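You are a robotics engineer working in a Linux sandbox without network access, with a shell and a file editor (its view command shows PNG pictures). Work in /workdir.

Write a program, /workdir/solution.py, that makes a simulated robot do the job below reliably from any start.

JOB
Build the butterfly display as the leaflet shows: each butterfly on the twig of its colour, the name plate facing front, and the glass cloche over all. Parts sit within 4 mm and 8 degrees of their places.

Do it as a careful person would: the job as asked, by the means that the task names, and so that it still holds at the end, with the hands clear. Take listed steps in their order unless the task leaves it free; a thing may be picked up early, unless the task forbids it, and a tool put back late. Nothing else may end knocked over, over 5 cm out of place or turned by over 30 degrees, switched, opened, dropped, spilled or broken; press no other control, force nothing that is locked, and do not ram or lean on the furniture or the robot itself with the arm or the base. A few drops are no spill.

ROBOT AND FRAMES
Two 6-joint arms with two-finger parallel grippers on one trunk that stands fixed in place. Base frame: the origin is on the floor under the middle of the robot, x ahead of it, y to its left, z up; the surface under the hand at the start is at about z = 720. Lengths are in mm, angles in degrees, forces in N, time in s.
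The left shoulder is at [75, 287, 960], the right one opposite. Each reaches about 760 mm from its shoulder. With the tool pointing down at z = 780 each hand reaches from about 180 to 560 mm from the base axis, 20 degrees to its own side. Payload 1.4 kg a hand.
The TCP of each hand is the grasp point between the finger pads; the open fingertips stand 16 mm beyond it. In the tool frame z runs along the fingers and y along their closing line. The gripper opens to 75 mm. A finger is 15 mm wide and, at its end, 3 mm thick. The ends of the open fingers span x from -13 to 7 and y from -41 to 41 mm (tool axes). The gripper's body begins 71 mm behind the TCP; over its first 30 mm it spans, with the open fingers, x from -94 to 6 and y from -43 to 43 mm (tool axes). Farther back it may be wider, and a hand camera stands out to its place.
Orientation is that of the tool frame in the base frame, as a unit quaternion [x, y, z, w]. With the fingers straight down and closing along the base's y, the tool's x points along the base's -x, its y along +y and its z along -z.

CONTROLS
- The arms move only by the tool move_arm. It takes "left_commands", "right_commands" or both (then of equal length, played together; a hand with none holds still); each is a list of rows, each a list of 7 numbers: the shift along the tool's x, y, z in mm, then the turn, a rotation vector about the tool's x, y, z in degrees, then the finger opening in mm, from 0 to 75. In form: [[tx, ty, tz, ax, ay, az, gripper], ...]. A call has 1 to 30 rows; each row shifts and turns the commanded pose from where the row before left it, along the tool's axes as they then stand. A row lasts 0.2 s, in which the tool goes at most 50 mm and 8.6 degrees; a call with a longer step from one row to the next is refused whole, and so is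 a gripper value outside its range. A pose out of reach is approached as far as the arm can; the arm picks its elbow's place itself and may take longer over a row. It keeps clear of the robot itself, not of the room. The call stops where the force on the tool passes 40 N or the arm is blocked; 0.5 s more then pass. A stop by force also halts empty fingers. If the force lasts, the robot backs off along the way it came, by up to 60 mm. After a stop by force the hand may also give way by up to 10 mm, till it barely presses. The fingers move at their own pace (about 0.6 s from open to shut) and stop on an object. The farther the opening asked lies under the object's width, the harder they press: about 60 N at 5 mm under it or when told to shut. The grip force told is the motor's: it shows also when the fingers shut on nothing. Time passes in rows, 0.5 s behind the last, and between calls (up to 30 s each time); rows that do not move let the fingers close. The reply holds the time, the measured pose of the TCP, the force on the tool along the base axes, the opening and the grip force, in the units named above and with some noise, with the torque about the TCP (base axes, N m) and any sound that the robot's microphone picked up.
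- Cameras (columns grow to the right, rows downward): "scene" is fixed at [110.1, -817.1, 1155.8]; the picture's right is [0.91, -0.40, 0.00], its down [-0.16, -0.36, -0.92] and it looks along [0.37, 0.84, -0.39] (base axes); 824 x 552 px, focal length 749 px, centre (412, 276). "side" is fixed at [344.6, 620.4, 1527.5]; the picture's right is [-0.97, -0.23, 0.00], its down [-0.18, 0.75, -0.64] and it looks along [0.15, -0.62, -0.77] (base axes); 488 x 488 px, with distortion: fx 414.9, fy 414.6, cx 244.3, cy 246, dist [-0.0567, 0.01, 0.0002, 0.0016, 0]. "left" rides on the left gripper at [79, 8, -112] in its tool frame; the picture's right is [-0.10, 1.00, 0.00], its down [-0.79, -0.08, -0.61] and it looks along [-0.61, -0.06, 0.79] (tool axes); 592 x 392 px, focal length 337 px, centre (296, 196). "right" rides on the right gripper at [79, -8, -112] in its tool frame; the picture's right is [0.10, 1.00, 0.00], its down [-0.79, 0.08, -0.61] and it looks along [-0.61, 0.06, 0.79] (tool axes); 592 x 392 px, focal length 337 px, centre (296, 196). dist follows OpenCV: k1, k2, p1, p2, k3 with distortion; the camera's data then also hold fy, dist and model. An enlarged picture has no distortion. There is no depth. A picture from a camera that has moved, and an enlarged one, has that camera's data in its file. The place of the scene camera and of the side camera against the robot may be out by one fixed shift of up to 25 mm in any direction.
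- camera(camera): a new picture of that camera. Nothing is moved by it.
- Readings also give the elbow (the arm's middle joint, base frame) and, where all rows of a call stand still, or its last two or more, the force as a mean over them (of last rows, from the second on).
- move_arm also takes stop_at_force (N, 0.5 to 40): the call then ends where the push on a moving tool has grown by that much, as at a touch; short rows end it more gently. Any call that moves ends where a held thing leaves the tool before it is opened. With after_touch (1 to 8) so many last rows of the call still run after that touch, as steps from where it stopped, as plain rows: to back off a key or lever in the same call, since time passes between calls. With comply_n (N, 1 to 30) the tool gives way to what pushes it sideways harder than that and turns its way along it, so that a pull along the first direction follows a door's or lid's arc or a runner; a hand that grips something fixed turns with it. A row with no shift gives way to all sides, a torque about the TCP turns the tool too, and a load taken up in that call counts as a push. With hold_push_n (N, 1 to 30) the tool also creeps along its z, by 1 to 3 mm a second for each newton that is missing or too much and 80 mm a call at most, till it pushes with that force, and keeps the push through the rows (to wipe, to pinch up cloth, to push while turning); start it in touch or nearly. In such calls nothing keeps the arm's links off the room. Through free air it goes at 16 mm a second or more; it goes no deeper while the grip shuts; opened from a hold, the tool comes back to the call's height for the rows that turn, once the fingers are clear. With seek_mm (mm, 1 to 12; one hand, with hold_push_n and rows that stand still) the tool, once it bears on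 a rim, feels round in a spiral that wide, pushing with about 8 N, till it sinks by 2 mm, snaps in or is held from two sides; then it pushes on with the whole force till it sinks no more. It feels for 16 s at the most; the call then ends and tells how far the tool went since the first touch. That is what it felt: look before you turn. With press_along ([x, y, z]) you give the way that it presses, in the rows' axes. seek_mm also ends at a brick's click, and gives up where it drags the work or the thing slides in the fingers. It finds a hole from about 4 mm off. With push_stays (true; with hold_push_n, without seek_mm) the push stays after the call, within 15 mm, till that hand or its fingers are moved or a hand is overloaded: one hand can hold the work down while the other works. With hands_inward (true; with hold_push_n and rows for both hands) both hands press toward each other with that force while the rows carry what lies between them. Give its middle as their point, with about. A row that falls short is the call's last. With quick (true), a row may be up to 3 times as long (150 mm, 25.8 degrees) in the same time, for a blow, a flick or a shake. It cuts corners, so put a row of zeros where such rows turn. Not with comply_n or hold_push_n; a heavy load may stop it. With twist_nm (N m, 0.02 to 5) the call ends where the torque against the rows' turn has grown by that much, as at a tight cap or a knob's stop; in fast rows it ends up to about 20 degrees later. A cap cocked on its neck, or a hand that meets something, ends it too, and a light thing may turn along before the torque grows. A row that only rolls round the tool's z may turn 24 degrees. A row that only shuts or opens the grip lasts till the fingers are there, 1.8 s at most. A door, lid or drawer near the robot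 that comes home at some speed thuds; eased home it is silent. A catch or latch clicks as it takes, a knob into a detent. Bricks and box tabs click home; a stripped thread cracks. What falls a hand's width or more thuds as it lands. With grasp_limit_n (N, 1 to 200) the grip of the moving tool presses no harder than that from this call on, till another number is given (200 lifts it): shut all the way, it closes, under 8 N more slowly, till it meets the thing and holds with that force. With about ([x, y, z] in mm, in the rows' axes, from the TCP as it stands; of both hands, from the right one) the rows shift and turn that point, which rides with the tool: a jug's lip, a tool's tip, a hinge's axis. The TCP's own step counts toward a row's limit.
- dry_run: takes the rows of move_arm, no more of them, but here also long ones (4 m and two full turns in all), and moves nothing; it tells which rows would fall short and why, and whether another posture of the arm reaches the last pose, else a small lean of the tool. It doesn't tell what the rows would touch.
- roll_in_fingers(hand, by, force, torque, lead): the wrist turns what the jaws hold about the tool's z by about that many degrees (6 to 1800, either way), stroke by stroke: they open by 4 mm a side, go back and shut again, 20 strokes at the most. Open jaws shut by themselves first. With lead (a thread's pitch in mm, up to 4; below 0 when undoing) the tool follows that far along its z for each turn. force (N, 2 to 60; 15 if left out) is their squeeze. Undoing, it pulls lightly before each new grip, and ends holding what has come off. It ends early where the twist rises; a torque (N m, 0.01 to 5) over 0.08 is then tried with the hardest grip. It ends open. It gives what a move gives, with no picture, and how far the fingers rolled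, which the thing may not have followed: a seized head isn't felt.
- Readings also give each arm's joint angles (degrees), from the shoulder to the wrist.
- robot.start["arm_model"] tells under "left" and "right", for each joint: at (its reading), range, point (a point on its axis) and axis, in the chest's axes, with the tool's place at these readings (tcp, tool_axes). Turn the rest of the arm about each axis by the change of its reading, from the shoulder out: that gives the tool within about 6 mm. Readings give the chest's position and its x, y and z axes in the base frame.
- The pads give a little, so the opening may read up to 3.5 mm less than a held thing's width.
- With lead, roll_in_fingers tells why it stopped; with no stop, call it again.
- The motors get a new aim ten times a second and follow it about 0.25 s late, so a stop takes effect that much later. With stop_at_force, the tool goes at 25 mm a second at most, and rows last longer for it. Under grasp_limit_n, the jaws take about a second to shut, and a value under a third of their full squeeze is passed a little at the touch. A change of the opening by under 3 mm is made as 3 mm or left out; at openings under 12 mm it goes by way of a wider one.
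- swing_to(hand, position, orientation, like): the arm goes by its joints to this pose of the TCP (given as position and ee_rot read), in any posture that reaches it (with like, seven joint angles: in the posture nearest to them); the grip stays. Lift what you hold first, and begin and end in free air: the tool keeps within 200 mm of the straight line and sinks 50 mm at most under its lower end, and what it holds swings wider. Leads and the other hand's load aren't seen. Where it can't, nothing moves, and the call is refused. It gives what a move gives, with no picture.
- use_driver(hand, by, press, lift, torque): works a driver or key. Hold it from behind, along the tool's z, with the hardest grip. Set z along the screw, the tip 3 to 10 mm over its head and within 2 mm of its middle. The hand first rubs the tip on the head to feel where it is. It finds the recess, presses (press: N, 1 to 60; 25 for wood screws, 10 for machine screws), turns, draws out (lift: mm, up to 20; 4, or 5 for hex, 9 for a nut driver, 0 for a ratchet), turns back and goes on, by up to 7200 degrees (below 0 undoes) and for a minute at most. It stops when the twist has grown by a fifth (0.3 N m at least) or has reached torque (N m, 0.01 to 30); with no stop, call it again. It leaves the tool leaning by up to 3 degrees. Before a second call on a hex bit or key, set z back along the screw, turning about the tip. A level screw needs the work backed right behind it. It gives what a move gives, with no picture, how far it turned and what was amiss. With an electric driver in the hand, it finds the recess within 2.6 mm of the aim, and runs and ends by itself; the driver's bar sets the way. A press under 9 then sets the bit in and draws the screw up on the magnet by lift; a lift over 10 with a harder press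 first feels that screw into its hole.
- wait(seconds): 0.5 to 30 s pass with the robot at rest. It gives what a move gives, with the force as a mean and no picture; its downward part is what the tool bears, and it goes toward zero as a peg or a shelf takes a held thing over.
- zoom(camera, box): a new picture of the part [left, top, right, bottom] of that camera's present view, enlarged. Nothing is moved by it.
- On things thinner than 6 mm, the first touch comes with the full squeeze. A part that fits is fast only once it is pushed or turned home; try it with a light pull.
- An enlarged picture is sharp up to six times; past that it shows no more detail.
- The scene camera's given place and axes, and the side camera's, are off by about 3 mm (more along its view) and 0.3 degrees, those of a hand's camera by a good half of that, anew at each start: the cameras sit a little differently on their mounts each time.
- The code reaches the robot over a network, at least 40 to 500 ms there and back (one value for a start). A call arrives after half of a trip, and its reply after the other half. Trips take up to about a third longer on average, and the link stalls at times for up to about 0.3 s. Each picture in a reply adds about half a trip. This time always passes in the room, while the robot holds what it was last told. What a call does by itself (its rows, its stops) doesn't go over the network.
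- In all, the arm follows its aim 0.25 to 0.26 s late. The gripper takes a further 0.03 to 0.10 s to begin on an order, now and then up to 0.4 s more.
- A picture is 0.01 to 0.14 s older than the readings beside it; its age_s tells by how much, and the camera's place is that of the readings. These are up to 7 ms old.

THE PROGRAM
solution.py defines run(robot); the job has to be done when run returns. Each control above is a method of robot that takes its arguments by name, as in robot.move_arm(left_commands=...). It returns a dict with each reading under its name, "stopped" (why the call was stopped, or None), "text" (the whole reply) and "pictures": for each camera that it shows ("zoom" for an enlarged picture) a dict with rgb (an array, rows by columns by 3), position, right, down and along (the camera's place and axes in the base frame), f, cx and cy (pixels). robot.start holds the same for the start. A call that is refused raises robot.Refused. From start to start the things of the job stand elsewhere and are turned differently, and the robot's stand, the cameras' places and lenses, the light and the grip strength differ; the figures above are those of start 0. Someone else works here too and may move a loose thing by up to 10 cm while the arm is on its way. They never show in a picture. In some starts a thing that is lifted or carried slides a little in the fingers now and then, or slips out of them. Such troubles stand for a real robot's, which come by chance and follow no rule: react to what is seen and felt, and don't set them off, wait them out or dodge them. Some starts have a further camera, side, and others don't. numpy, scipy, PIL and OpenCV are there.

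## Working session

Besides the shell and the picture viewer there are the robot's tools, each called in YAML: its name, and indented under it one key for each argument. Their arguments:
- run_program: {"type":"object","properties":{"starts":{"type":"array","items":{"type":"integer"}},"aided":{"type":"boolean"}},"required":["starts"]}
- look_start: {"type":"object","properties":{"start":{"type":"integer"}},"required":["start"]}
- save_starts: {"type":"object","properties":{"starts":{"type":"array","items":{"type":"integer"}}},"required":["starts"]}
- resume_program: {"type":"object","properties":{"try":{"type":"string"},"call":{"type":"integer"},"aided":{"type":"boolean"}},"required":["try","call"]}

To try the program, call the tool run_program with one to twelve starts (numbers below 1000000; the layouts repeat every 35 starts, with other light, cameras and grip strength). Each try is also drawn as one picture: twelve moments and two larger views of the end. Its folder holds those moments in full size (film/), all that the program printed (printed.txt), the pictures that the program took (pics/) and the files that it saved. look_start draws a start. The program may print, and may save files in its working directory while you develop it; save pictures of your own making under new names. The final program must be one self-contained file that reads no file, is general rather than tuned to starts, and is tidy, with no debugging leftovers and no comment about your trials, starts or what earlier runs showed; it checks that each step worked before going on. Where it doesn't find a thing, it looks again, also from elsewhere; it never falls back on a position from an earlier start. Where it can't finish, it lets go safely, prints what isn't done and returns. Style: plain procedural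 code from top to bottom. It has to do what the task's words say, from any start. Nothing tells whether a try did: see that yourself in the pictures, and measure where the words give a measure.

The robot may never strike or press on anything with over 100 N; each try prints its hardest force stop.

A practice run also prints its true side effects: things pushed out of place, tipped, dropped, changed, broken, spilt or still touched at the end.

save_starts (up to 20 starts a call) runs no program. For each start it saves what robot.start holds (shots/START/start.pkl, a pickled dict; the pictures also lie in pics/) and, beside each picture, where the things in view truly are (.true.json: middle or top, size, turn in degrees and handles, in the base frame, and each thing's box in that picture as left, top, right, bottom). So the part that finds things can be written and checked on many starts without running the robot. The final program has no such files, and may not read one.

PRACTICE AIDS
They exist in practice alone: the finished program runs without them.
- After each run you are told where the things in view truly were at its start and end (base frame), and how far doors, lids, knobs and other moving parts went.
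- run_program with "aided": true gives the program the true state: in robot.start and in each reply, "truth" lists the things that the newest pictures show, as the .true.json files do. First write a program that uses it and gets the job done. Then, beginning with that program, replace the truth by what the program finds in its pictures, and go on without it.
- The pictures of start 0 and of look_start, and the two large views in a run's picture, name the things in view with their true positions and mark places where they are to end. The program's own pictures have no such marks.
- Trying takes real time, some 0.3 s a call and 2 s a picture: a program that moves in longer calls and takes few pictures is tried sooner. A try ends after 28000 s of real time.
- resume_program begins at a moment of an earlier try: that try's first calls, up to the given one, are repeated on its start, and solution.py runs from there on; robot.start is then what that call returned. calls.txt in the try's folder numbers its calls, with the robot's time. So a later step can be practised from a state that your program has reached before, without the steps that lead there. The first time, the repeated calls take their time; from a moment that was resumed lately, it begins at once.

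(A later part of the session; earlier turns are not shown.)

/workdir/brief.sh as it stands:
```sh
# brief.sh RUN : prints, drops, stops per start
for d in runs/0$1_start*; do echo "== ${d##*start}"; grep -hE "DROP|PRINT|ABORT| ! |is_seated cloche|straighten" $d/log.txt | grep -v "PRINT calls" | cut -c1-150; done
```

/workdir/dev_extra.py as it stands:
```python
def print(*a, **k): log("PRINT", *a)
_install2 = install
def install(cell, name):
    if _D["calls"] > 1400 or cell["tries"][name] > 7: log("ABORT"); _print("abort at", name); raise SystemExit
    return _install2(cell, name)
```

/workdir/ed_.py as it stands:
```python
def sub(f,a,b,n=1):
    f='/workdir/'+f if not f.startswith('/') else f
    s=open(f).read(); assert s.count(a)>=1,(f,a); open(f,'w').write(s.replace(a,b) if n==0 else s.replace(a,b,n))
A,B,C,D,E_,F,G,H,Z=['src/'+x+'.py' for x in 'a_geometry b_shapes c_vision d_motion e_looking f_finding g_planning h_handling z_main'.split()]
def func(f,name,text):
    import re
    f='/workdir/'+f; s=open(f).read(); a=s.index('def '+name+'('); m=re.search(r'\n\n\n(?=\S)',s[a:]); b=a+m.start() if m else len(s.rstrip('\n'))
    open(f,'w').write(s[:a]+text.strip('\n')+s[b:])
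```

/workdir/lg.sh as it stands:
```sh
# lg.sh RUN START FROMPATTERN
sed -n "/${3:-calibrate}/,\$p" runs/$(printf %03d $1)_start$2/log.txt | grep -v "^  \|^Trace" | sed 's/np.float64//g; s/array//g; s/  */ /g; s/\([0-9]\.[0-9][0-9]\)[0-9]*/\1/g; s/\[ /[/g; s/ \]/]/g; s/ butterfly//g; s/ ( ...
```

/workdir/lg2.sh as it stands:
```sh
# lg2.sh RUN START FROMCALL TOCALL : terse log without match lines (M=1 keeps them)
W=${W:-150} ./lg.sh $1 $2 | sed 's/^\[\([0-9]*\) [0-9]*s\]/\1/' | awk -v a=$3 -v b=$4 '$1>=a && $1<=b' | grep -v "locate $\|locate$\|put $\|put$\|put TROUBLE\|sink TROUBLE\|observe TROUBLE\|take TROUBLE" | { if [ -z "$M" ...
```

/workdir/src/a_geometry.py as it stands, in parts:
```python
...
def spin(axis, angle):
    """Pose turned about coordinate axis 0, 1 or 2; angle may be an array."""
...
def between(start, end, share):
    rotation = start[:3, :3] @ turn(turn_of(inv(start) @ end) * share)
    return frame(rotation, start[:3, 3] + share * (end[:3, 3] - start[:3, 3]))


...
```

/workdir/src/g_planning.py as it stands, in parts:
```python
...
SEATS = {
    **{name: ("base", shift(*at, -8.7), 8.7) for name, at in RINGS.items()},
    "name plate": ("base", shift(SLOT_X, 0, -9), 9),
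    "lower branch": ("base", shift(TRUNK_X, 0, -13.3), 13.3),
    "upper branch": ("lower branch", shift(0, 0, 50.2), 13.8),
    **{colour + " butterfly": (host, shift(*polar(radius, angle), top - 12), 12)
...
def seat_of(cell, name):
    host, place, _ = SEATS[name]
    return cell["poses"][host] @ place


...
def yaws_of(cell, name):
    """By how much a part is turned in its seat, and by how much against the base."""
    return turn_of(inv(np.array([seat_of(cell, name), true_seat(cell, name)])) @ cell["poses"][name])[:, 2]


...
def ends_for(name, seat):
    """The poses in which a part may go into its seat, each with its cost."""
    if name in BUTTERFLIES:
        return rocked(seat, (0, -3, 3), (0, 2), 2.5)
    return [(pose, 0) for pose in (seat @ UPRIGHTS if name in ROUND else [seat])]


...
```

View /workdir/v/a.png

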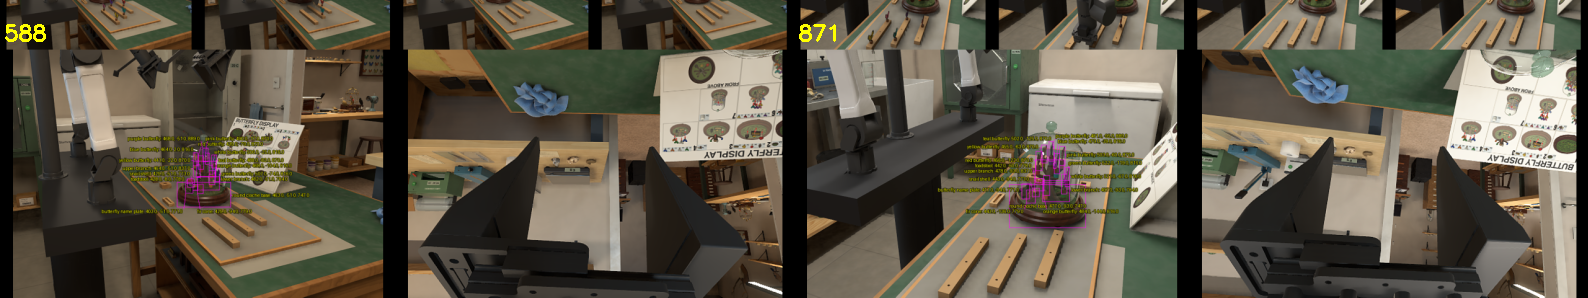

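```bash
cd /workdir && M=1 W=190 ./lg2.sh 66 588 995 1053 | grep -v "is_seated .* True" | tail -62; cat src/g_planning.py
```

```text
995 follow_base [0. 0. 0. 0. 0. 0.] fit [0.1 0. 0. 0. -0. -0.] s0.81
995 registered #330 [988, 990, 993, 995] base s0.85 tilt 0.0 yaw 0.0 [0.2 0.3 0.5] [1.2 -0.7 -1.4] [-0.2 -0.4 -0.1] [0.2 0.3 -0.5]
995 match #331 [988, 990, 993, 995] fir cone [-36.3 -46.8 -9.8 -5.5 -10.7 -178.3] d[-0.4 -2. -0.2 -3.7 1. 0.9] r0.81 s0.76
995 registered #332 [988, 990, 993, 995] base s0.85 tilt 0.0 yaw 0.0 [0.2 0.3 0.5] [1.2 -0.7 -1.4] [-0.2 -0.4 -0.1] [0.1 0.3 -0.5]
995 match #333 [988, 990, 993, 995] snail [-33.8 -0.7 -7.7 -2.1 -0.6 -27.8] d[0.2 0.1 0.4 0.2 -0.2 3.2] r0.87 s0.91
995 registered #334 [988, 990, 993, 995] base s0.85 tilt 0.0 yaw 0.0 [0.2 0.3 0.5] [1.2 -0.7 -1.5] [-0.2 -0.4 -0.1] [0.2 0.3 -0.5]
995 match #335 [988, 990, 993, 995] toadstool [-34.3 42. -8.8 -0.7 2.1 111.9] d[0. -0.3 0.1 -0.6 0.3 0.3] r0.77 s0.80
995 registered #336 [988, 990, 993, 995] base s0.83 tilt 0.0 yaw 0.0 [0.2 0.4 0.6] [1.2 -0.7 -1.4] [-0.2 -0.4 -0.1] [0.5 0.4 -0.6]
995 match #337 [988, 990, 993, 995] name plate [-58.6 0.4 -8.2 -1.9 -1.1 -0.6] d[0.2 -0.3 0.9 -2.2 -0.6 -0.7] r0.61 s0.75
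995 registered #338 [988, 990, 993, 995] lower branch s0.78 tilt 1.1 yaw 5.4 [0.4 -2.2 0.9] [0.4 -0.5 0.1] [-0.2 0.2 0.7] [0.9 0.5 -0.1]
995 match #339 [988, 990, 993, 995] blue [-0.9 50.5 22.5 1.3 -2.4 2.] d[0.6 -0.2 0.2 1.6 1.6 -3.7] r0.63 s0.68
995 registered #340 [988, 990, 993, 995] lower branch s0.79 tilt 0.5 yaw 5.3 [0.4 -1.3 1.2] [0.7 -0.3 0.2] [0.1 0.2 0.1] [1.2 0.8 -0.3]
995 match #341 [988, 990, 993, 995] white [42.7 28.2 22.2 1.3 1.8 -0.7] d[1.3 0.5 -0. 3.8 4.7 -4.] r0.60 s0.84
995 is_seated white False [0.7 -0.9 0.3 1.4 2.3 -6.]
995 registered #342 [988, 990, 993, 995] lower branch s0.76 tilt 0.4 yaw 5.2 [0.5 -0.9 1.4] [0.5 -0.1 0.5] [0. 0.2 0.2] [1.3 0.8 -0.4]
995 match #343 [988, 990, 993, 995] green [48.1 -20.5 21.8 1.2 -4.8 4.9] d[1.4 0.6 -0.4 1.4 -0.6 -0.1] r0.54 s0.65
995 registered #344 [988, 990, 993, 995] lower branch s0.80 tilt 0.7 yaw 5.3 [1. -1.1 0.5] [1.3 -0.2 -0.1] [0.5 -0.2 -0.2] [1.2 0.5 -0.2]
995 match #345 [988, 990, 993, 995] orange [9.7 -50.9 21.4 3.4 -2.9 5.7] d[0.6 -0.1 0.1 -0. -4.9 -2.] r0.58 s0.62
995 registered #346 [988, 990, 993, 995] upper branch s0.80 tilt 0.6 yaw 1.6 [0.5 1.1 1.5] [0.4 0.2 -0.1] [0.8 -0.1 0.2] [1.5 0.9 -0.4]
995 match #347 [988, 990, 993, 995] pink [24.7 34.1 75.4 1.9 3.3 2.6] d[-1. 0.1 0.4 3. 3.1 -0.3] r0.73 s0.86
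995 registered #348 [988, 990, 993, 995] upper branch s0.80 tilt 0.6 yaw 1.6 [0.6 1.1 1.5] [0.4 0.2 -0.1] [0.8 -0.2 0.3] [1.6 0.9 -0.5]
995 match #349 [988, 990, 993, 995] yellow [-23.2 28.9 75.4 1.9 2.9 -1.1] d[-0.7 0.3 -0.1 3.9 3.1 -0.2] r0.70 s0.68
995 registered #350 [988, 990, 993, 995] upper branch s0.80 tilt 0.6 yaw 1.6 [0.6 1.1 1.5] [0.4 0.2 -0.1] [0.8 -0.2 0.3] [1.6 0.9 -0.5]
995 match #351 [988, 990, 993, 995] purple [5.4 0.7 94.8 2.8 1.7 0.7] d[-0. 0.3 -0.6 5.5 2.1 -0.5] r0.59 s0.68
995 registered #352 [988, 990, 993, 995] upper branch s0.80 tilt 0.6 yaw 1.6 [0.6 1.1 1.5] [0.4 0.2 -0.1] [0.8 -0.1 0.2] [1.6 0.9 -0.5]
995 match #353 [988, 990, 993, 995] teal [26.6 -33. 75.3 1.7 -2.5 0.5] d[-0.5 1.1 0.1 4.6 -6.2 0.2] r0.66 s0.64
995 registered #354 [988, 990, 993, 995] upper branch s0.80 tilt 0.6 yaw 1.6 [0.6 1.1 1.5] [0.4 0.2 -0.1] [0.8 -0.1 0.3] [1.6 0.9 -0.5]
995 match #355 [988, 990, 993, 995] red [-21.6 -29.9 75.4 -0.5 0.1 1.3] d[-0.4 0.2 0. 0.3 -0.3 1.2] r0.71 s0.71
995 review
995 ===== white
999 registered #356 [997, 999] lower branch s0.67 tilt 0.5 yaw 5.0 [0.8 -1.1 0.9] [0.5 -0.4 0.6]
999 match #357 [997, 999] white [43. 28.5 21.4 1.9 3.1 -1.3] d[-0.2 0.2 0.1 0.7 0.1 -0.7] r0.73 s0.83
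999 is_seated white False [0.9 -0.4 -0.6 1.9 3.5 -6.3]
999 plan white merit 0 left [0 1 20] y79 p-35
1004 glance #358 [1004] white d[1.4 1.3 -0.1]
1006 glance #359 [1006] white d[-1.1 -0.6 0.]
1006 is_seated white False [1.3 0.6 -0.7 2.7 3.5 -6.2]
1012 take width 10.4
1015 registered #360 [1015] lower branch s0.63 tilt 1.4 yaw 5.6 [-0.4 -1.7 0.7]
1017 registered #361 [1017] lower branch s0.64 tilt 2.5 yaw -0.8 [-0.7 -1.8 0.6]
1020 straighten
1022 registered #362 [1021, 1022] lower branch s0.61 tilt 4.2 yaw -0.8 [-1.6 -2.9 0.5] [-0.3 -0.7 0.1]
1022 match #363 [1021, 1022] white [46.1 27.1 23.8 5.7 -15. 5.4] d[4. -1.7 1.8 6.2 -14.2 0.4] r0.39 s0.41
1022 ===== white
1027 registered #364 [1025, 1027] lower branch s0.65 tilt 0.8 yaw -0.3 [0.1 0.7 -0.2] [0.8 1.1 -0.2]
1027 match #365 [1025, 1027] white [44.6 26.7 21.6 0.6 -0.1 8.3] d[2.5 -2.1 -0.4 0.4 0.4 3.3] r0.55 s0.75
1027 is_seated white False [-0.2 1.1 0.4 1.4 -0.1 8.6]
1027 plan white merit 0 left [0 2 19] y-101 p70
1031 glance #366 [1031] white d[-0.2 -1.7 -0.3]
1033 glance #367 [1033] white d[0.2 -0. -0.2]
1033 is_seated white False [-0.3 -0.6 -0.2 1.6 0.2 7.7]
1038 take width 10.4
1042 registered #368 [1042] lower branch s0.69 tilt 0.6 yaw -0.2 [0.4 -1. 0.7]
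1045 straighten
1047 registered #369 [1046, 1047] lower branch s0.67 tilt 0.7 yaw 0.3 [1.3 1.6 0.1] [0. 0.2 -0.]
1047 match #370 [1046, 1047] white [45.1 25.6 21.1 0.3 0.6 -5.7] d[-0.1 0. -0.1 1.2 2.6 -2.4] r0.66 s0.85
1047 is_seated white False [0.2 0.1 -0.1 0.1 -0. -5.9]
1047 ===== white
1052 registered #371 [1050, 1052] lower branch s0.80 tilt 0.4 yaw 0.1 [0. -0.1 0.8] [1. 0.1 0.8]
1052 match #372 [1050, 1052] white [49. 24.5 22.4 -0.3 -6.1 -2.8] d[3.9 -1.1 1.4 -0.9 -6.7 2.9] r0.59 s0.67


# ---------------------------------------------------------------- planning

def grips_for(*holds):
    """Ways to hold a part, from (point, width, fingertips' reach past it, cost, headings, pitches[, rolls])."""
    rows = np.array([(*point, width, bite, cost + abs(pitch) / 15, yaw, pitch, roll)
                     for point, width, bite, cost, headings, pitches, *rolls in holds
                     for yaw in headings for pitch in pitches for roll in rolls or [0]], float)
    width, bite, cost, yaw, pitch, roll = rows[:, 3:].T
    return dict(tools=shift(rows[:, :3]) @ pointing(yaw, pitch) @ spin(2, roll) @ shift(np.outer(bite - 16, UP)),
                widths=width, costs=cost)


def end_to_end(length, bite):
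    """The hold that takes an ornament away from a wall that it lies against."""
    return (0, 0, length / 2), length, bite, 12, range(0, 360, 5), [90], -90, 90


def sleeve_holds(sleeves):
    return [((*polar(radius, angle), top - 5), 12.2, 3, 6 * (radius > 0), range(0, 360, 15), range(-135, 136, 15))
            for radius, angle, top in sleeves.values()]


AROUND, LEANS, FINE_LEANS = range(0, 360, 10), range(-130, 131, 10), range(-130, 131, 5)
GRIPS = {
    "fir cone": grips_for(((0, 0, 23), 20.6, 5, 0, AROUND, LEANS),
                          ((0, 0, 17), 20, 4, 3, AROUND, [*range(-150, -89, 5), *range(90, 151, 5)]),
                          end_to_end(43, 3)),
    "toadstool": grips_for(((0, 0, 33), 25, 5, 0, AROUND, LEANS),
                           ((0, 0, 17), 12.5, 3, 0, AROUND, [*range(-170, -89, 10), *range(90, 181, 10)]),
                           end_to_end(41, 1)),
    "snail": grips_for(((0, 0, 20), 22, 6, 0, AROUND, LEANS), ((0, 0, 20), 22, 4, 9, AROUND, LEANS), end_to_end(31, 3)),
    "name plate": grips_for(((0, 0, 22), 5, 5, 0, (90, -90), FINE_LEANS),
                            ((0, 0, 20), 56, -1, 8, (0, 180), FINE_LEANS),
                            ((0, 0, 20), 56, -4, 9, (0, 180), FINE_LEANS)),
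    "lower branch": grips_for(((0, 0, 52), 27, 8, 0, AROUND, LEANS), *sleeve_holds(LOWER_SLEEVES)),
    "upper branch": grips_for(((0, 0, 47), 19, 5, 2, AROUND, LEANS), *sleeve_holds(UPPER_SLEEVES)),
    "cloche": grips_for(((0, 0, 202), 26, 11, 0, AROUND, range(-90, 91, 5))),
    **dict.fromkeys(BUTTERFLIES, grips_for(*[
        ((0, 0, height), 12, bite, cost + extra, headings, FINE_LEANS)
        for height, bite, cost in ((17, 2, 0), (18.5, 2, 1), (18, 0, 2))
        for headings, extra in (((90, -90), 0), ((79, 101, -79, -101), 1.5))],
        *[((0, 0, height), 12, bite, 6, (0, 12, -12, 180, 168, -168), FINE_LEANS)
          for height, bite in ((18, 2), (14, 0))])),
}
# what each part sits on, where on that, and how deep it goes in
SEATS = {
    **{name: ("base", shift(*at, -8.7), 8.7) for name, at in RINGS.items()},
    "name plate": ("base", shift(SLOT_X, 0, -9), 9),
    "lower branch": ("base", shift(TRUNK_X, 0, -13.3), 13.3),
    "upper branch": ("lower branch", shift(0, 0, 50.2), 13.8),
    **{colour + " butterfly": (host, shift(*polar(radius, angle), top - 12), 12)
       for host, sleeves in (("lower branch", LOWER_SLEEVES), ("upper branch", UPPER_SLEEVES))
       for colour, (radius, angle, top) in sleeves.items()},
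    "cloche": ("base", shift(0, 0, -8.3), 7),
}
ROUND = (*RINGS, "cloche")
LYING_TILT = {"lower branch": 35, "upper branch": 0, "fir cone": 90, "snail": 90, "toadstool": 76}
# the holders on the tray that take each part, and the steps in degrees in which it fits them
SOCKETS = {"name plate": (HOLDERS["name plate"], 180),
           **dict.fromkeys(STANDS, (shift([(*at, -32) for at in STANDS.values()]), 90)),
           **{name: (HOLDERS[name], 20) for name in BUTTERFLIES}}
BACK_OFF, LIFT, CLOCHE_LIFT, SPARE_OPENING = 45.0, 35.0, 200.0, 14.0
TIGHTEST, NEVER = -2.5, -999.0


def seat_of(cell, name):
    host, place, _ = SEATS[name]
    return cell["poses"][host] @ place


def true_seat(cell, name):
    """A part's seat with each branch in the middle of its play."""
    host, place, _ = SEATS[name]
    return (true_seat(cell, host) if host in STANDS else cell["poses"][host]) @ place


def yaws_of(cell, name):
    """By how much a part is turned in its seat, and by how much against the base."""
    return turn_of(inv(np.array([seat_of(cell, name), true_seat(cell, name)])) @ cell["poses"][name])[:, 2]


def reach_merits(cell, name, pose, tools):
    """For each hand and grip, 0 or less: how far the joints stay from their limits at this pose.

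    An ornament is best held with the fingers closing from the sides, as the other hand can then watch it well.
    """
    tools = pose @ tools
    above = np.flatnonzero((tools[:, 2, :3] @ HAND_CORNERS.T).min(axis=1) + tools[:, 2, 3] > TABLE)
    lift = shift(0, 0, CLOCHE_LIFT if name == "cloche" else LIFT)
    stages = np.array([tools[above], tools[above] @ shift(0, 0, -BACK_OFF), lift @ tools[above]])
    merits = np.full((2, len(tools)), NEVER)
    for side, hand in enumerate(HANDS):
        room = joint_room(rough_joints(cell["arms"][hand], stages)).min(axis=0)
        merits[side, above] = np.where(room > 1, np.minimum(room, 12) - 12, NEVER)
    return merits - 4 * (name in RINGS) * tools[:, 0, 1] ** 2


def fits_hand(name, tool, width):
    """Whether the shut hand touches a part only with its pads."""
    own = apply(inv(tool), SHAPES[name]["cloud"])
    return all(depth_in(piece, own - place[:3, 3]).max() < -0.1 for piece, place in hand_pieces(width + 2))


def gap_at(arm, tool, width, cloud):
    """The least gap round the shut hand at a pose, and round the open hand on its way there."""
    gap = 6.0
    for back, spare in ((0, 0), (0, SPARE_OPENING), (BACK_OFF / 3, SPARE_OPENING), (BACK_OFF, SPARE_OPENING)):
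        if gap > TIGHTEST:
            joints = motor_joints(arm, tool @ shift(0, 0, -back))
            if joint_room(joints) < 0:
                return NEVER
            pieces = arm_pieces(arm, joints, width + spare)
            gap = min(gap, clearance(pieces if spare else pieces[:8], cloud, 6))
    return gap


def rocked(pose, yaws, tilts, yaw_cost):
    """A butterfly's pose turned on its pin and tipped toward the robot, each with its cost."""
    return [(shift(pose[:3, 3]) @ shift(0, 0, 10) @ spin(1, -tilt) @ shift(0, 0, -10) @ frame(pose[:3, :3])
             @ spin(2, yaw), yaw_cost * abs(yaw) + 1.5 * tilt) for yaw in yaws for tilt in tilts]


def starts_for(name, pose):
    """The poses that the grip may be aimed at, each with its cost."""
    return rocked(pose, (0,), (0, 4), 0) if name in BUTTERFLIES and tilt_of(pose) < 15 else [(pose, 0)]


def ends_for(name, seat):
    """The poses in which a part may go into its seat, each with its cost."""
    if name in BUTTERFLIES:
        return rocked(seat, (0, -3, 3), (0, 2), 2.5)
    return [(pose, 0) for pose in (seat @ UPRIGHTS if name in ROUND else [seat])]


def free_spots(cloud, radius):
    """Up to eight points of the tray, well apart, with more than this radius free round them."""
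    spots, found = sheet((-150, -420, 0), (270, 0, 0), (0, 840, 0), 15), []
    free = cKDTree(cloud[:2, (cloud[2] < 180) & (cloud[2] > TRAY + 1)].T).query(spots[:, :2])[0]
    while len(found) < 8 and free.max() > radius:
        found.append(spots[free.argmax()])
        free[norm(spots - found[-1]) < 90] = 0
    return found


def stopovers(cell, name, pose, cloud):
    """Where a part can be set down to be gripped anew: free holders and free places on the tray."""
    others = np.array([middle_of(other, place)[:2] for other, place in cell["poses"].items() if other != name])
    holders, step = SOCKETS.get(name, ((), 360))
    found = [place @ spin(2, yaw) for place in holders if norm(others - place[:2, 3]).min() > 40
             for yaw in range(0, 360, step)]
    attitudes = [frame(pose[:3, :3])] if name not in HOLDERS or tilt_of(pose) > 45 else []
    attitudes += [spin(1, LYING_TILT[name])] if name in LYING_TILT else []
    for spot in free_spots(cloud, SHAPES[name]["radius"] + 3):
        for attitude, yaw in itertools.product(attitudes, range(0, 360, 20)):
            placed = shift(spot) @ spin(2, yaw) @ attitude @ shift(-SHAPES[name]["middle"])
            found.append(shift(0, 0, -height_over_floor(name, placed)) @ placed)
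    return [(pose, 0) for pose in found]


def best_chain(merits, stages):
    """The best (from pose, to pose, grip) moves through stages of poses, with their merit."""
    totals, choices = np.zeros(len(stages[0])), []
    for here, there in zip(stages, stages[1:]):
        held = totals[:, None] + merits[here]
        placed = held.max(axis=0) + merits[there]
        grips, totals = placed.argmax(axis=1), placed.max(axis=1)
        choices.append((here, there, held[:, grips].argmax(axis=0), grips))
    index, chain = totals.argmax(), []
    for here, there, origins, grips in choices[::-1]:
        chain.insert(0, (here[origins[index]], there[index], grips[index]))
        index = origins[index]
    return totals.max(), chain


def plan(cell, name, regrip=False, away_from=None):
    """The next move of a part: into its seat, or to a stopover if no one grip will do; None if there is none.

    With away_from, a point, it only goes to a stopover well away from that.
    A butterfly that is in its sleeve already may be turned there by a part of the way.
    The more often the part has been tried, the more chance has a say in the grip.
    """
    holder, tries = holder_of(cell, name), cell["tries"][name]
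    cloud = obstacles(cell, cell["arms"]["left"], [name], shove=2 * max(tries - 4, 0))
    tools, widths, costs = (GRIPS[name][key] for key in ("tools", "widths", "costs"))
    costs = costs + RANDOM.uniform(0, 6 * max(tries - 1, 0), len(costs))
    if holder:
        tools, widths, costs = np.r_[[inv(holder["held"])], tools], np.r_[holder["width"], widths], np.r_[0, costs]
    now = held_pose(holder) if holder else cell["poses"][name]
    now = shift(0, 0, max(-height_over_floor(name, now), 0)) @ now
    poses, merits, checked = [], np.zeros((0, 2 * len(tools)), np.float32), set()

    def add(options):
        nonlocal merits
        poses.extend(pose for pose, _ in options)
        rows = [(reach_merits(cell, name, pose, tools) - cost - costs / 2).ravel() for pose, cost in options]
        merits = np.vstack([merits, *rows], dtype=np.float32)
        return np.arange(len(poses) - len(options), len(poses))

    def check(row, column):
        side, grip = divmod(column, len(tools))
        checked.add((row, column))
        if not (holder and grip == 0) and not fits_hand(name, tools[grip], widths[grip]):
            merits[:, [grip, grip + len(tools)]] = NEVER
            return False
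        gap = gap_at(cell["arms"][HANDS[side]], poses[row] @ tools[grip], widths[grip], cloud)
        merits[row, column] += 1 - 0.4 * (6 - gap) ** 2 + 8 * min(gap, 0) if gap > TIGHTEST else NEVER
        return gap > TIGHTEST

    def solve(stages):
        for effort in range(2500 * all(map(len, stages))):
            merit, chain = best_chain(merits, stages)
            fresh = [(row, grip) for *rows, grip in chain for row in rows if (row, grip) not in checked]
            if merit < NEVER / 2 or not fresh:
                return merit - 20 * len(chain), chain
            if all(check(row, grip) for row, grip in fresh):
                for row, grip in fresh:
                    merits[row, grip] += effort / 100
        return NEVER, []

    in_sleeve = name in BUTTERFLIES and not holder and norm((now - seat_of(cell, name))[:3, 3]) < 8
    if away_from is None:
        goals = ends_for(name, seat_of(cell, name))
        goals += [(between(seat_of(cell, name), now, left), 60 * left) for left in (0.4, 0.7) if in_sleeve]
    else:
        goals = [goal for goal in stopovers(cell, name, now, cloud) if norm(middle_of(name, goal[0]) - away_from) > 130]
    starts, ends = add(starts_for(name, now)), add(goals)
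    if holder:
        column = HANDS.index(holder["hand"]) * len(tools)
        merits[:, len(tools) - column] = merits[starts] = NEVER
        merits[0, column] = 0
        checked.add((0, column))
    merit, chain = (NEVER, []) if regrip else solve([starts, ends])
    if merit < -55 and not (merit > NEVER / 2 and (holder or name in HOLDERS)):
        stops = add(stopovers(cell, name, now, cloud))
        if holder:
            merits[stops, len(tools) - column] = NEVER
        for count in (1, 2):
            if merit < -55 - 45 * (count - 1):
                merit, chain = max((merit, chain), solve([starts] + [stops] * count + [ends]))
        if holder and merit < NEVER / 2:
            merit, chain = solve([starts, stops])
    if merit < NEVER / 2:
        return None
    start, end, column = chain[0]
    side, grip = divmod(column, len(tools))
    return dict(hand=HANDS[side], tool=tools[grip], width=widths[grip], aim=inv(now) @ poses[start],
                start=poses[start], end=poses[end], final=end in ends and away_from is None,
                in_place=end in ends and in_sleeve, away_from=away_from)
```

```bash
cd /workdir && W=170 ./lg2.sh 66 588 453 690 | head -120
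```

```text
453 #133 lower branch s0.86 tilt 0.8 yaw 0.3
453 is_seated green True [0.4 -0.4 0.2 -1. -0.4 -0.2]
453 ===== orange
457 is_seated orange False [48.3 -238.7 -50. -0.8 -0.4 -0.5]
457 plan orange merit 0 right [0 0 18] y90 p0
460 glance #136 [460] orange d[0.4 1.1 0.1]
462 glance #137 [462] orange d[-0.1 0.5 -0.4]
462 is_seated orange False [48.5 -237.2 -50.3 -0.8 -0.1 -0.6]
467 take width 10.6
475 #138 lower branch s0.84 tilt 0.7 yaw 0.7
475 fit_held #139 s0.72 d[0.3 -0.8 1.1 0. -0.5 0.1]
475 off [-0.5 -2.3 25.6 0.4 -0.3 -0.4]
478 #140 lower branch s0.83 tilt 0.7 yaw 0.6
478 fit_held #141 s0.66 d[0. -1.8 0.8 -3.2 -0.7 -0.]
478 off [-0. -1.8 18.2 -2.8 -0.9 -0.2]
484 #142 lower branch s0.83 tilt 0.8 yaw 0.6
484 fit_held #143 s0.68 d[0.3 0.4 0.9 1.3 0.1 0.]
484 off [-0.9 0.5 16.4 0.9 -0.2 0.]
490 #144 lower branch s0.74 tilt 6.6 yaw -0.1
490 fit_held #145 s0.68 d[1.2 -3.1 2. -3.3 -1.7 -0.1]
490 off [0.8 -1.8 15.8 -9.7 -2.3 0.5]
491 PRINT orange: it does not go in; trying again
493 plan orange merit 0 right [-1 2 15] y90 p2
498 #146 lower branch s0.77 tilt 1.1 yaw -0.1
498 fit_held #147 s0.77 d[0.3 -0.7 -1.9 -2.2 -1. -0.]
498 off [1.1 -4.4 17.3 3.5 0. -0.2]
501 #148 lower branch s0.84 tilt 0.9 yaw -0.0
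501 fit_held #149 s0.71 d[-0.4 0.8 0.4 -1.2 0.7 -0.]
501 off [0.2 1.5 17.2 -1.1 0.7 -0.1]
507 #150 lower branch s0.76 tilt 7.5 yaw -0.3
507 fit_held #151 s0.63 d[0.1 0.3 -0.5 0.4 -1. 0.1]
507 off [-0.8 0.5 11.9 -6.8 -0.9 0.2]
508 PRINT orange: it does not go in; trying again
509 plan orange merit 0 right [-1 2 17] y90 p5
514 #152 lower branch s0.82 tilt 1.2 yaw -0.4
514 fit_held #153 s0.76 d[-0. 0.6 -0.1 1.8 0.7 -0.1]
514 off [-0.5 -3.9 18. 8.4 0.3 0.1]
519 #154 lower branch s0.84 tilt 1.2 yaw -0.5
519 fit_held #155 s0.71 d[-0.5 -0.6 0.4 0.5 0.3 0.]
519 off [-0.8 -0. 17.1 0.5 0.5 -0.2]
526 #156 lower branch s0.77 tilt 6.6 yaw -0.4
526 fit_held #157 s0.61 d[0. 0.9 0.3 2.7 -0.1 0.1]
526 off [-0.7 2.4 12. -3.2 -0.1 -0.2]
527 PRINT orange: it does not go in; trying again
528 plan orange merit 0 right [0 2 16] y90 p3
533 #158 lower branch s0.78 tilt 1.1 yaw -0.3
533 fit_held #159 s0.74 d[1.1 -0.4 0. -1.7 -2.5 0.3]
533 off [1.9 -2.7 18.7 4.1 -2.2 -0.1]
536 #160 lower branch s0.83 tilt 0.9 yaw -0.4
536 fit_held #161 s0.78 d[-1. 1.2 -0.4 1.9 2.4 -0.]
536 off [-1.2 0.3 16.4 2. 2.7 -0.]
540 #162 lower branch s0.85 tilt 0.9 yaw -0.4
540 fit_held #163 s0.71 d[0.1 0.2 -0. 1.5 0.2 0.1]
540 off [-0.5 1. 16.1 1.5 0.8 0.1]
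544 #164 lower branch s0.83 tilt 0.8 yaw -0.3
544 fit_held #165 s0.76 d[-0.4 -0.2 0.2 -0.8 0.3 0.]
544 off [-0.4 -0.7 16.4 -1. 0.2 0.2]
549 #166 lower branch s0.81 tilt 6.4 yaw -0.6
549 fit_held #167 s0.75 d[0.7 -0.4 -0.2 -0.5 -1.6 0.1]
549 off [-1.5 3.7 11.9 -6.5 -1.9 0.6]
550 PRINT orange: it does not go in; trying again
551 plan orange merit 0 right [0 2 17] y89 p2
556 #168 lower branch s0.82 tilt 1.0 yaw -0.9
556 fit_held #169 s0.66 d[1.2 -0.1 0.2 1.8 -1.5 0.2]
556 off [1.4 -1.9 19.6 7.5 -1.3 0.4]
562 #170 lower branch s0.82 tilt 1.2 yaw -0.8
562 fit_held #171 s0.71 d[-0.9 -2. 0.8 -3.2 1.5 0.]
562 off [-2.3 -1.7 16.7 -3.1 0.9 -0.3]
566 #172 lower branch s0.82 tilt 1.1 yaw -0.9
566 fit_held #173 s0.72 d[0. 0.3 0.8 0.8 -0.2 0.]
566 off [-0.7 0.4 17. 0.4 0.2 0.3]
573 #174 lower branch s0.77 tilt 7.9 yaw -0.2
573 fit_held #175 s0.64 d[-1.3 -1.6 0.5 -2.1 1.8 0.]
573 off [0.6 -1.9 14.7 -9.5 1.4 -1.1]
574 PRINT orange: it does not go in; trying again
575 plan orange merit 0 right [0 3 15] y89 p3 STOP [-95. -305. -31. 0. 0. -60.]
580 #176 tray s0.89 tilt 0.0 yaw 0.0
580 fit_held #177 s0.72 d[0.3 2.5 -1.7 3.8 -0.2 -0.]
580 off [1.5 3.1 24.4 3.4 -0.2 -0.2]
583 #178 tray s0.89 tilt 0.0 yaw 0.0
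583 fit_held #179 s0.70 d[0.1 0.3 0.1 0. 0. 0.]
583 off [-0.3 0.4 16. 0.2 0.2 -0.]
588 #180 tray s0.85 tilt 0.0 yaw 0.0
588 fit_held #181 s0.69 d[-0.1 -0. -0.2 0. -0.1 -0.]
588 off [-0. -0.3 5.7 0.2 -0.1 0.3]
591 #182 tray s0.87 tilt 0.0 yaw 0.0
591 fit_held #183 s0.75 d[-0.2 0. -0.2 -0.1 0.1 -0.]
591 off [-0.2 -0.2 1.4 0.1 0.2 0.2]
591 sink [0.2 -0.2 1.4]
594 ===== orange
599 is_seated orange False [-100.3 -255.3 -12.5 -7.6 -0.4 -60.1]
599 plan orange merit 0 right [0 0 19] y90 p-5
601 glance #185 [601] orange d[0.8 1.3 -0.3]
603 glance #186 [603] orange d[0.1 0.3 -0.4]
603 is_seated orange False [-99.4 -253.5 -13.4 -7.2 0. -59.7]
608 take width 10.6
615 #187 lower branch s0.76 tilt 0.9 yaw 0.5
615 fit_held #188 s0.66 d[0. -0.9 0.3 0.6 -0.8 0.1]
615 off [-2. -4.1 18.5 7.5 0.1 -0.7]
619 #189 lower branch s0.84 tilt 0.9 yaw 0.3
619 fit_held #190 s0.62 d[1. -1.6 0. -3.9 -2.2 0.1]
619 off [0.6 -1.3 17.1 -3.9 -2. 0.1]
624 #191 lower branch s0.84 tilt 0.8 yaw 0.4
624 fit_held #192 s0.60 d[-0.2 0.9 0.4 1.1 0.8 -0.]
624 off [-0.4 2.1 17.1 1.3 0.4 0.2]
629 #193 lower branch s0.85 tilt 0.8 yaw 0.4
629 fit_held #194 s0.62 d[0.3 -0.5 0. -1.2 -0.3 0.]
629 off [0.4 -0.8 15.4 -1.3 -0.4 -0.2]
634 #195 lower branch s0.83 tilt 0.9 yaw 0.4
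634 fit_held #196 s0.60 d[-0.2 -0. -0. -0. 0.1 -0.]
634 off [-0.9 1.4 17.4 0.1 0.2 0.]
640 #197 lower branch s0.80 tilt 7.5 yaw -0.5
640 fit_held #198 s0.54 d[-0.3 1. -0.1 0.7 -0.1 0.]
640 off [1.3 0.6 12. -6.4 0.3 1.]
641 PRINT orange: it does not go in; trying again
642 plan orange merit 0 right [0 1 17] y89 p-2
647 #199 lower branch s0.81 tilt 1.1 yaw -0.8
647 fit_held #200 s0.65 d[0.7 0. 0.7 0.8 -1. 0.1]
647 off [0.7 -4.8 17.1 7.4 -0.9 0.5]
652 #201 lower branch s0.84 tilt 1.1 yaw -0.7
```

```bash
cd /workdir && cp -r src src_066 && cat > /tmp/e.py <<'EOF'
import sys; sys.path.insert(0,'/workdir')
from ed_ import *
sub(G,"""        goals = ends_for(name, seat_of(cell, name))
        goals += [(between(seat_of(cell, name), now, left), 60 * left) for left in (0.4, 0.7) if in_sleeve]
""","""        seat = seat_of(cell, name) @ spin(2, -yaws_of(cell, SEATS[name][0])[1] if in_sleeve else 0)
        goals = ends_for(name, seat) + [(between(seat, now, left), 60 * left) for left in (0.4, 0.7) if in_sleeve]
""")
sub(G,"""    A butterfly that is in its sleeve already may be turned there by a part of the way.
""","""    A butterfly that is in its sleeve already is turned there to face as the base does, or by a part of that way.
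""")
EOF
python3 /tmp/e.py && sed -i 's/cell\["tries"\]\[name\] > 7/cell["tries"][name] > 11/' dev_extra.py && sed -i 's/> 1400/> 1800/g' dev_extra.py build.py && cat dev_extra.py && python3 build.py
```

```text
def print(*a, **k): log("PRINT", *a)
_install2 = install
def install(cell, name):
    if _D["calls"] > 1800 or cell["tries"][name] > 11: log("ABORT"); _print("abort at", name); raise SystemExit
    return _install2(cell, name)
2551 lines
```

run_program:
  starts: [907,943,979,1015,1051]

```text
start 907: the program ran to its end; ended at 1514 s after 903 calls; force stops 0; side effects: none; picture: runs/067_start907/film.png
truly, at the start (base frame, mm): round cloche base middle [528.0, 4.0, 747.0], turned -90.0 degrees; lower branch middle [458.0, 194.0, 765.0], turned -90.0 degrees; blue butterfly middle [508.0, -256.0, 763.0], turned -90.0 degrees; orange butterfly middle [583.0, -286.0, 763.0], turned -90.0 degrees; white butterfly middle [433.0, -301.0, 763.0], turned -90.0 degrees; green butterfly middle [583.0, -136.0, 763.0], turned -90.0 degrees; upper branch middle [599.0, 184.0, 768.0], turned -90.0 degrees; yellow butterfly middle [434.0, -376.0, 763.0], turned -90.0 degrees; red butterfly middle [583.0, -211.0, 763.0], turned -90.0 degrees; pink butterfly middle [433.0, -226.0, 763.0], turned -90.0 degrees; teal butterfly middle [508.0, -331.0, 763.0], turned -90.0 degrees; purple butterfly middle [508.0, -181.0, 763.0], turned -90.0 degrees; snail shell middle [393.0, 293.0, 744.0], turned -163.0 degrees; toadstool middle [438.0, 487.0, 741.0], turned -15.0 degrees; fir cone middle [401.0, 210.0, 751.0], turned 146.0 degrees; butterfly name plate middle [388.0, 4.0, 748.0], turned -90.0 degrees
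truly, at the end (base frame, mm): round cloche base middle [528.0, 4.0, 747.0], turned -90.0 degrees; lower branch middle [548.0, 5.0, 784.0], turned -90.0 degrees; blue butterfly middle [530.0, 56.0, 816.0], turned -89.0 degrees; orange butterfly middle [533.0, -47.0, 816.0], turned -86.0 degrees; white butterfly middle [571.0, 31.0, 816.0], turned -88.0 degrees; green butterfly middle [572.0, -19.0, 816.0], turned -88.0 degrees; upper branch middle [529.0, 5.0, 837.0], turned -91.0 degrees; yellow butterfly middle [504.0, 36.0, 870.0], turned -89.0 degrees; red butterfly middle [505.0, -24.0, 870.0], turned -87.0 degrees; pink butterfly middle [551.0, 39.0, 870.0], turned -92.0 degrees; teal butterfly middle [552.0, -29.0, 870.0], turned -91.0 degrees; purple butterfly middle [530.0, 5.0, 889.0], turned -91.0 degrees; snail shell middle [493.0, 4.0, 773.0], turned -146.0 degrees; toadstool middle [493.0, 47.0, 778.0], turned -13.0 degrees; fir cone middle [494.0, -39.0, 779.0], turned 139.0 degrees; butterfly name plate middle [469.0, 4.0, 771.0], turned -90.0 degrees

start 943: the program ran to its end; ended at 1535 s after 955 calls; force stops 0; side effects: none; picture: runs/067_start943/film.png
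truly, at the start (base frame, mm): round cloche base middle [472.0, -50.0, 747.0], turned -90.0 degrees; lower branch middle [463.0, 141.0, 759.0], turned 109.0 degrees; blue butterfly middle [452.0, -310.0, 763.0], turned -90.0 degrees; orange butterfly middle [527.0, -340.0, 763.0], turned -90.0 degrees; white butterfly middle [377.0, -355.0, 763.0], turned -90.0 degrees; green butterfly middle [527.0, -190.0, 763.0], turned -90.0 degrees; upper branch middle [544.0, 130.0, 768.0], turned -90.0 degrees; yellow butterfly middle [377.0, -430.0, 763.0], turned -90.0 degrees; red butterfly middle [527.0, -265.0, 763.0], turned -90.0 degrees; pink butterfly middle [377.0, -280.0, 763.0], turned -90.0 degrees; teal butterfly middle [452.0, -385.0, 763.0], turned -90.0 degrees; purple butterfly middle [452.0, -235.0, 763.0], turned -90.0 degrees; snail shell middle [330.0, 399.0, 744.0], turned -10.0 degrees; toadstool middle [333.0, 316.0, 750.0], turned 105.0 degrees; fir cone middle [373.0, 384.0, 751.0], turned -22.0 degrees; butterfly name plate middle [332.0, -50.0, 748.0], turned -90.0 degrees
truly, at the end (base frame, mm): round cloche base middle [472.0, -50.0, 747.0], turned -90.0 degrees; lower branch middle [493.0, -50.0, 784.0], turned -90.0 degrees; blue butterfly middle [475.0, 3.0, 816.0], turned -92.0 degrees; orange butterfly middle [478.0, -102.0, 816.0], turned -90.0 degrees; white butterfly middle [516.0, -26.0, 816.0], turned -87.0 degrees; green butterfly middle [516.0, -75.0, 816.0], turned -90.0 degrees; upper branch middle [473.0, -50.0, 837.0], turned -90.0 degrees; yellow butterfly middle [451.0, -19.0, 870.0], turned -90.0 degrees; red butterfly middle [450.0, -79.0, 870.0], turned -89.0 degrees; pink butterfly middle [496.0, -17.0, 870.0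], turned -89.0 degrees; teal butterfly middle [499.0, -84.0, 870.0], turned -91.0 degrees; purple butterfly middle [478.0, -50.0, 889.0], turned -90.0 degrees; snail shell middle [438.0, -50.0, 773.0], turned 46.0 degrees; toadstool middle [438.0, -7.0, 778.0], turned 102.0 degrees; fir cone middle [438.0, -93.0, 779.0], turned 8.0 degrees; butterfly name plate middle [413.0, -49.0, 771.0], turned -90.0 degrees

start 979: the program ran to its end; ended at 1540 s after 915 calls; force stops 0; side effects: none; picture: runs/067_start979/film.png
truly, at the start (base frame, mm): round cloche base middle [472.0, -164.0, 747.0], turned -88.0 degrees; lower branch middle [398.0, 24.0, 765.0], turned -88.0 degrees; blue butterfly middle [460.0, -425.0, 763.0], turned -88.0 degrees; orange butterfly middle [535.0, -452.0, 763.0], turned -88.0 degrees; white butterfly middle [386.0, -472.0, 763.0], turned -88.0 degrees; green butterfly middle [531.0, -302.0, 763.0], turned -88.0 degrees; upper branch middle [582.0, 42.0, 764.0], turned -69.0 degrees; yellow butterfly middle [388.0, -547.0, 763.0], turned -88.0 degrees; red butterfly middle [533.0, -377.0, 763.0], turned -88.0 degrees; pink butterfly middle [384.0, -397.0, 763.0], turned -88.0 degrees; teal butterfly middle [462.0, -500.0, 763.0], turned -88.0 degrees; purple butterfly middle [457.0, -350.0, 763.0], turned -88.0 degrees; snail shell middle [324.0, 217.0, 744.0], turned 21.0 degrees; toadstool middle [322.0, 61.0, 750.0], turned -93.0 degrees; fir cone middle [312.0, 106.0, 751.0], turned -53.0 degrees; butterfly name plate middle [332.0, -168.0, 748.0], turned -88.0 degrees
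truly, at the end (base frame, mm): round cloche base middle [472.0, -164.0, 747.0], turned -88.0 degrees; lower branch middle [492.0, -164.0, 784.0], turned -88.0 degrees; blue butterfly middle [474.0, -114.0, 816.0], turned -89.0 degrees; orange butterfly middle [478.0, -216.0, 816.0], turned -89.0 degrees; white butterfly middle [514.0, -139.0, 816.0], turned -88.0 degrees; green butterfly middle [516.0, -187.0, 816.0], turned -90.0 degrees; upper branch middle [473.0, -164.0, 837.0], turned -88.0 degrees; yellow butterfly middle [449.0, -135.0, 870.0], turned -88.0 degrees; red butterfly middle [451.0, -194.0, 870.0], turned -89.0 degrees; pink butterfly middle [497.0, -128.0, 870.0], turned -86.0 degrees; teal butterfly middle [499.0, -198.0, 870.0], turned -88.0 degrees; purple butterfly middle [475.0, -164.0, 889.0], turned -87.0 degrees; snail shell middle [438.0, -166.0, 773.0], turned -41.0 degrees; toadstool middle [436.0, -123.0, 778.0], turned -77.0 degrees; fir cone middle [440.0, -208.0, 779.0], turned 140.0 degrees; butterfly name plate middle [412.0, -165.0, 771.0], turned -88.0 degrees

start 1015: the program ran to its end; ended at 1464 s after 917 calls; force stops 0; side effects: none; picture: runs/067_start1015/film.png
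truly, at the start (base frame, mm): round cloche base middle [496.0, -50.0, 747.0], turned -90.0 degrees; lower branch middle [428.0, 141.0, 765.0], turned -90.0 degrees; blue butterfly middle [474.0, -310.0, 763.0], turned -90.0 degrees; orange butterfly middle [549.0, -340.0, 763.0], turned -90.0 degrees; white butterfly middle [399.0, -354.0, 763.0], turned -90.0 degrees; green butterfly middle [550.0, -190.0, 763.0], turned -90.0 degrees; upper branch middle [336.0, 126.0, 764.0], turned -72.0 degrees; yellow butterfly middle [399.0, -429.0, 763.0], turned -90.0 degrees; red butterfly middle [550.0, -265.0, 763.0], turned -90.0 degrees; pink butterfly middle [399.0, -279.0, 763.0], turned -90.0 degrees; teal butterfly middle [474.0, -385.0, 763.0], turned -90.0 degrees; purple butterfly middle [475.0, -235.0, 763.0], turned -90.0 degrees; snail shell middle [435.0, 267.0, 744.0], turned -57.0 degrees; toadstool middle [363.0, 394.0, 750.0], turned -180.0 degrees; fir cone middle [348.0, 285.0, 751.0], turned 143.0 degrees; butterfly name plate middle [356.0, -49.0, 748.0], turned -90.0 degrees
truly, at the end (base frame, mm): round cloche base middle [496.0, -50.0, 747.0], turned -90.0 degrees; lower branch middle [516.0, -50.0, 784.0], turned -90.0 degrees; blue butterfly middle [500.0, 2.0, 816.0], turned -91.0 degrees; orange butterfly middle [500.0, -103.0, 816.0], turned -90.0 degrees; white butterfly middle [540.0, -25.0, 816.0], turned -91.0 degrees; green butterfly middle [539.0, -74.0, 816.0], turned -91.0 degrees; upper branch middle [496.0, -50.0, 837.0], turned -90.0 degrees; yellow butterfly middle [472.0, -18.0, 870.0], turned -89.0 degrees; red butterfly middle [472.0, -79.0, 870.0], turned -89.0 degrees; pink butterfly middle [522.0, -14.0, 870.0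], turned -86.0 degrees; teal butterfly middle [521.0, -83.0, 870.0], turned -90.0 degrees; purple butterfly middle [501.0, -50.0, 889.0], turned -91.0 degrees; snail shell middle [462.0, -50.0, 773.0], turned -67.0 degrees; toadstool middle [462.0, -7.0, 778.0], turned 180.0 degrees; fir cone middle [462.0, -93.0, 779.0], turned 80.0 degrees; butterfly name plate middle [436.0, -49.0, 771.0], turned -90.0 degrees

start 1051: the program ran to its end; ended at 1724 s after 1005 calls; force stops 0; side effects: none; picture: runs/067_start1051/film.png
truly, at the start (base frame, mm): round cloche base middle [523.0, -104.0, 747.0], turned -89.0 degrees; lower branch middle [529.0, 69.0, 748.0], turned -95.0 degrees; blue butterfly middle [506.0, -364.0, 763.0], turned -89.0 degrees; orange butterfly middle [582.0, -393.0, 763.0], turned -89.0 degrees; white butterfly middle [432.0, -410.0, 763.0], turned -89.0 degrees; green butterfly middle [580.0, -243.0, 763.0], turned -89.0 degrees; upper branch middle [637.0, 86.0, 764.0], turned 137.0 degrees; yellow butterfly middle [433.0, -485.0, 763.0], turned -89.0 degrees; red butterfly middle [581.0, -318.0, 763.0], turned -89.0 degrees; pink butterfly middle [431.0, -335.0, 763.0], turned -89.0 degrees; teal butterfly middle [507.0, -439.0, 763.0], turned -89.0 degrees; purple butterfly middle [505.0, -289.0, 763.0], turned -89.0 degrees; snail shell middle [448.0, 162.0, 744.0], turned 126.0 degrees; toadstool middle [375.0, 246.0, 750.0], turned 94.0 degrees; fir cone middle [374.0, 309.0, 751.0], turned -114.0 degrees; butterfly name plate middle [383.0, -106.0, 748.0], turned -89.0 degrees
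truly, at the end (base frame, mm): round cloche base middle [523.0, -104.0, 747.0], turned -89.0 degrees; lower branch middle [543.0, -103.0, 784.0], turned -88.0 degrees; blue butterfly middle [527.0, -53.0, 816.0], turned -90.0 degrees; orange butterfly middle [530.0, -156.0, 816.0], turned -92.0 degrees; white butterfly middle [566.0, -79.0, 816.0], turned -88.0 degrees; green butterfly middle [570.0, -129.0, 816.0], turned -87.0 degrees; upper branch middle [524.0, -104.0, 837.0], turned -90.0 degrees; yellow butterfly middle [501.0, -74.0, 870.0], turned -89.0 degrees; red butterfly middle [499.0, -134.0, 870.0], turned -90.0 degrees; pink butterfly middle [549.0, -71.0, 870.0], turned -90.0 degrees; teal butterfly middle [547.0, -137.0, 870.0], turned -89.0 degrees; purple butterfly middle [527.0, -103.0, 889.0], turned -84.0 degrees; snail shell middle [489.0, -105.0, 773.0], turned 120.0 degrees; toadstool middle [488.0, -62.0, 778.0], turned 120.0 degrees; fir cone middle [490.0, -148.0, 779.0], turned -169.0 degrees; butterfly name plate middle [464.0, -104.0, 771.0], turned -89.0 degrees
```

```bash
cd /workdir && ./brief.sh 67 && df -h /workdir | tail -1
```

```text
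== 1015
[376 609s] PRINT blue butterfly: it does not go in; trying again
[819 1309s] is_seated cloche False [ 49.7 283.3 -29.    0.1   0.3   0. ] (0.0s)
[824 1318s] is_seated cloche False [ 47.3 282.3 -27.2   0.1   0.3   0. ] (0.0s)
[915 1458s] is_seated cloche True [-0.4 -0.6  0.2  0.  -0.  -0. ] (0.0s)
[917 1464s] PRINT The display is complete.
== 1051
[451 777s] PRINT green butterfly: it does not go in; trying again
[856 1471s] PRINT red butterfly: it does not go in; trying again
[897 1550s] is_seated cloche False [ 57.6 349.9 -27.6   0.2   0.3   0. ] (0.0s)
[902 1558s] is_seated cloche False [ 55.  348.8 -26.3   0.2   0.2   0. ] (0.0s)
[1003 1716s] is_seated cloche True [ 0.  -1.6  0.8  0.  -0.   0. ] (0.0s)
[1005 1723s] PRINT The display is complete.
== 907
[827 1393s] is_seated cloche False [ 56.9 350.8 -28.9   0.    0.2  -0. ] (0.0s)
[833 1406s] is_seated cloche False [ 56.7 348.3 -27.5  -0.    0.2  -0. ] (0.0s)
[901 1508s] is_seated cloche True [ 0.7 -0.7 -0.   0.   0.   0. ] (0.0s)
[903 1514s] PRINT The display is complete.
== 943
[718 1167s] straighten  (45.4s)
[861 1388s] is_seated cloche False [ 57.  350.8 -28.3   0.1   0.3   0. ] (0.0s)
[867 1396s] is_seated cloche False [ 55.  348.1 -27.4   0.1   0.3   0. ] (0.0s)
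[953 1529s] is_seated cloche True [ 0.3 -0.6  0.2  0.   0.   0. ] (0.0s)
[955 1535s] PRINT The display is complete.
== 979
[445 777s] PRINT green butterfly: it does not go in; trying again
[513 879s] PRINT orange butterfly: it does not go in; trying again
[822 1391s] is_seated cloche False [ 55.7 350.2 -27.8   0.    0.3  -0. ] (0.0s)
[826 1398s] is_seated cloche False [ 54.3 350.1 -26.7   0.    0.2  -0. ] (0.0s)
[913 1533s] is_seated cloche True [ 1.5 -0.5  0.6  0.   0.  -0. ] (0.0s)
[915 1540s] PRINT The display is complete.
/dev/vda        252G   19G   63G  23% /
```

```bash
cd /workdir && python3 build.py final && awk 'length>120' solution.py | wc -l && grep -nE "open\(|pickle|imwrite|imread|truth|import " solution.py && python3 -m pyflakes solution.py 2>&1 | head; md5sum solution.py; cp solution.py solution_final_2255.py; head -40 solution.py
```

```text
2446 lines
0
8:import itertools
10:import cv2
11:import numpy as np
12:from scipy.spatial import ConvexHull, cKDTree
13:from scipy.spatial.transform import Rotation
python3.13: No module named pyflakes
e70b9bce062d4752f6b1e031c005c0ea  solution.py
"""Builds the butterfly display: ornaments and name plate, lower branch, four
butterflies, upper branch, five butterflies, glass cloche.

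Lengths are in mm and angles in degrees. Poses are 4x4 matrices in the table
frame: its origin is the middle of the moss as first seen, x points away from
the name plate's slot and z up.
"""
import itertools

import cv2
import numpy as np
from scipy.spatial import ConvexHull, cKDTree
from scipy.spatial.transform import Rotation

HANDS = ("left", "right")
OTHER = {"left": "right", "right": "left"}
UP = np.array([0.0, 0.0, 1.0])
MOSS_HEIGHT, TRAY, TABLE = 765.0, -36.0, -45.0


class Trouble(Exception):
    """A step did not work; the text says how."""


class HostMissing(Trouble):
    """What a part is to go into is not where it was."""


# ---------------------------------------------------------------- geometry

def turn(vector):
    return Rotation.from_rotvec(np.radians(vector)).as_matrix()


def turn_of(matrix):
    return np.degrees(Rotation.from_matrix(matrix[..., :3, :3]).as_rotvec())


def frame(rotation=np.eye(3), position=(0, 0, 0)):
    rotation, position = np.asarray(rotation), np.asarray(position)
```

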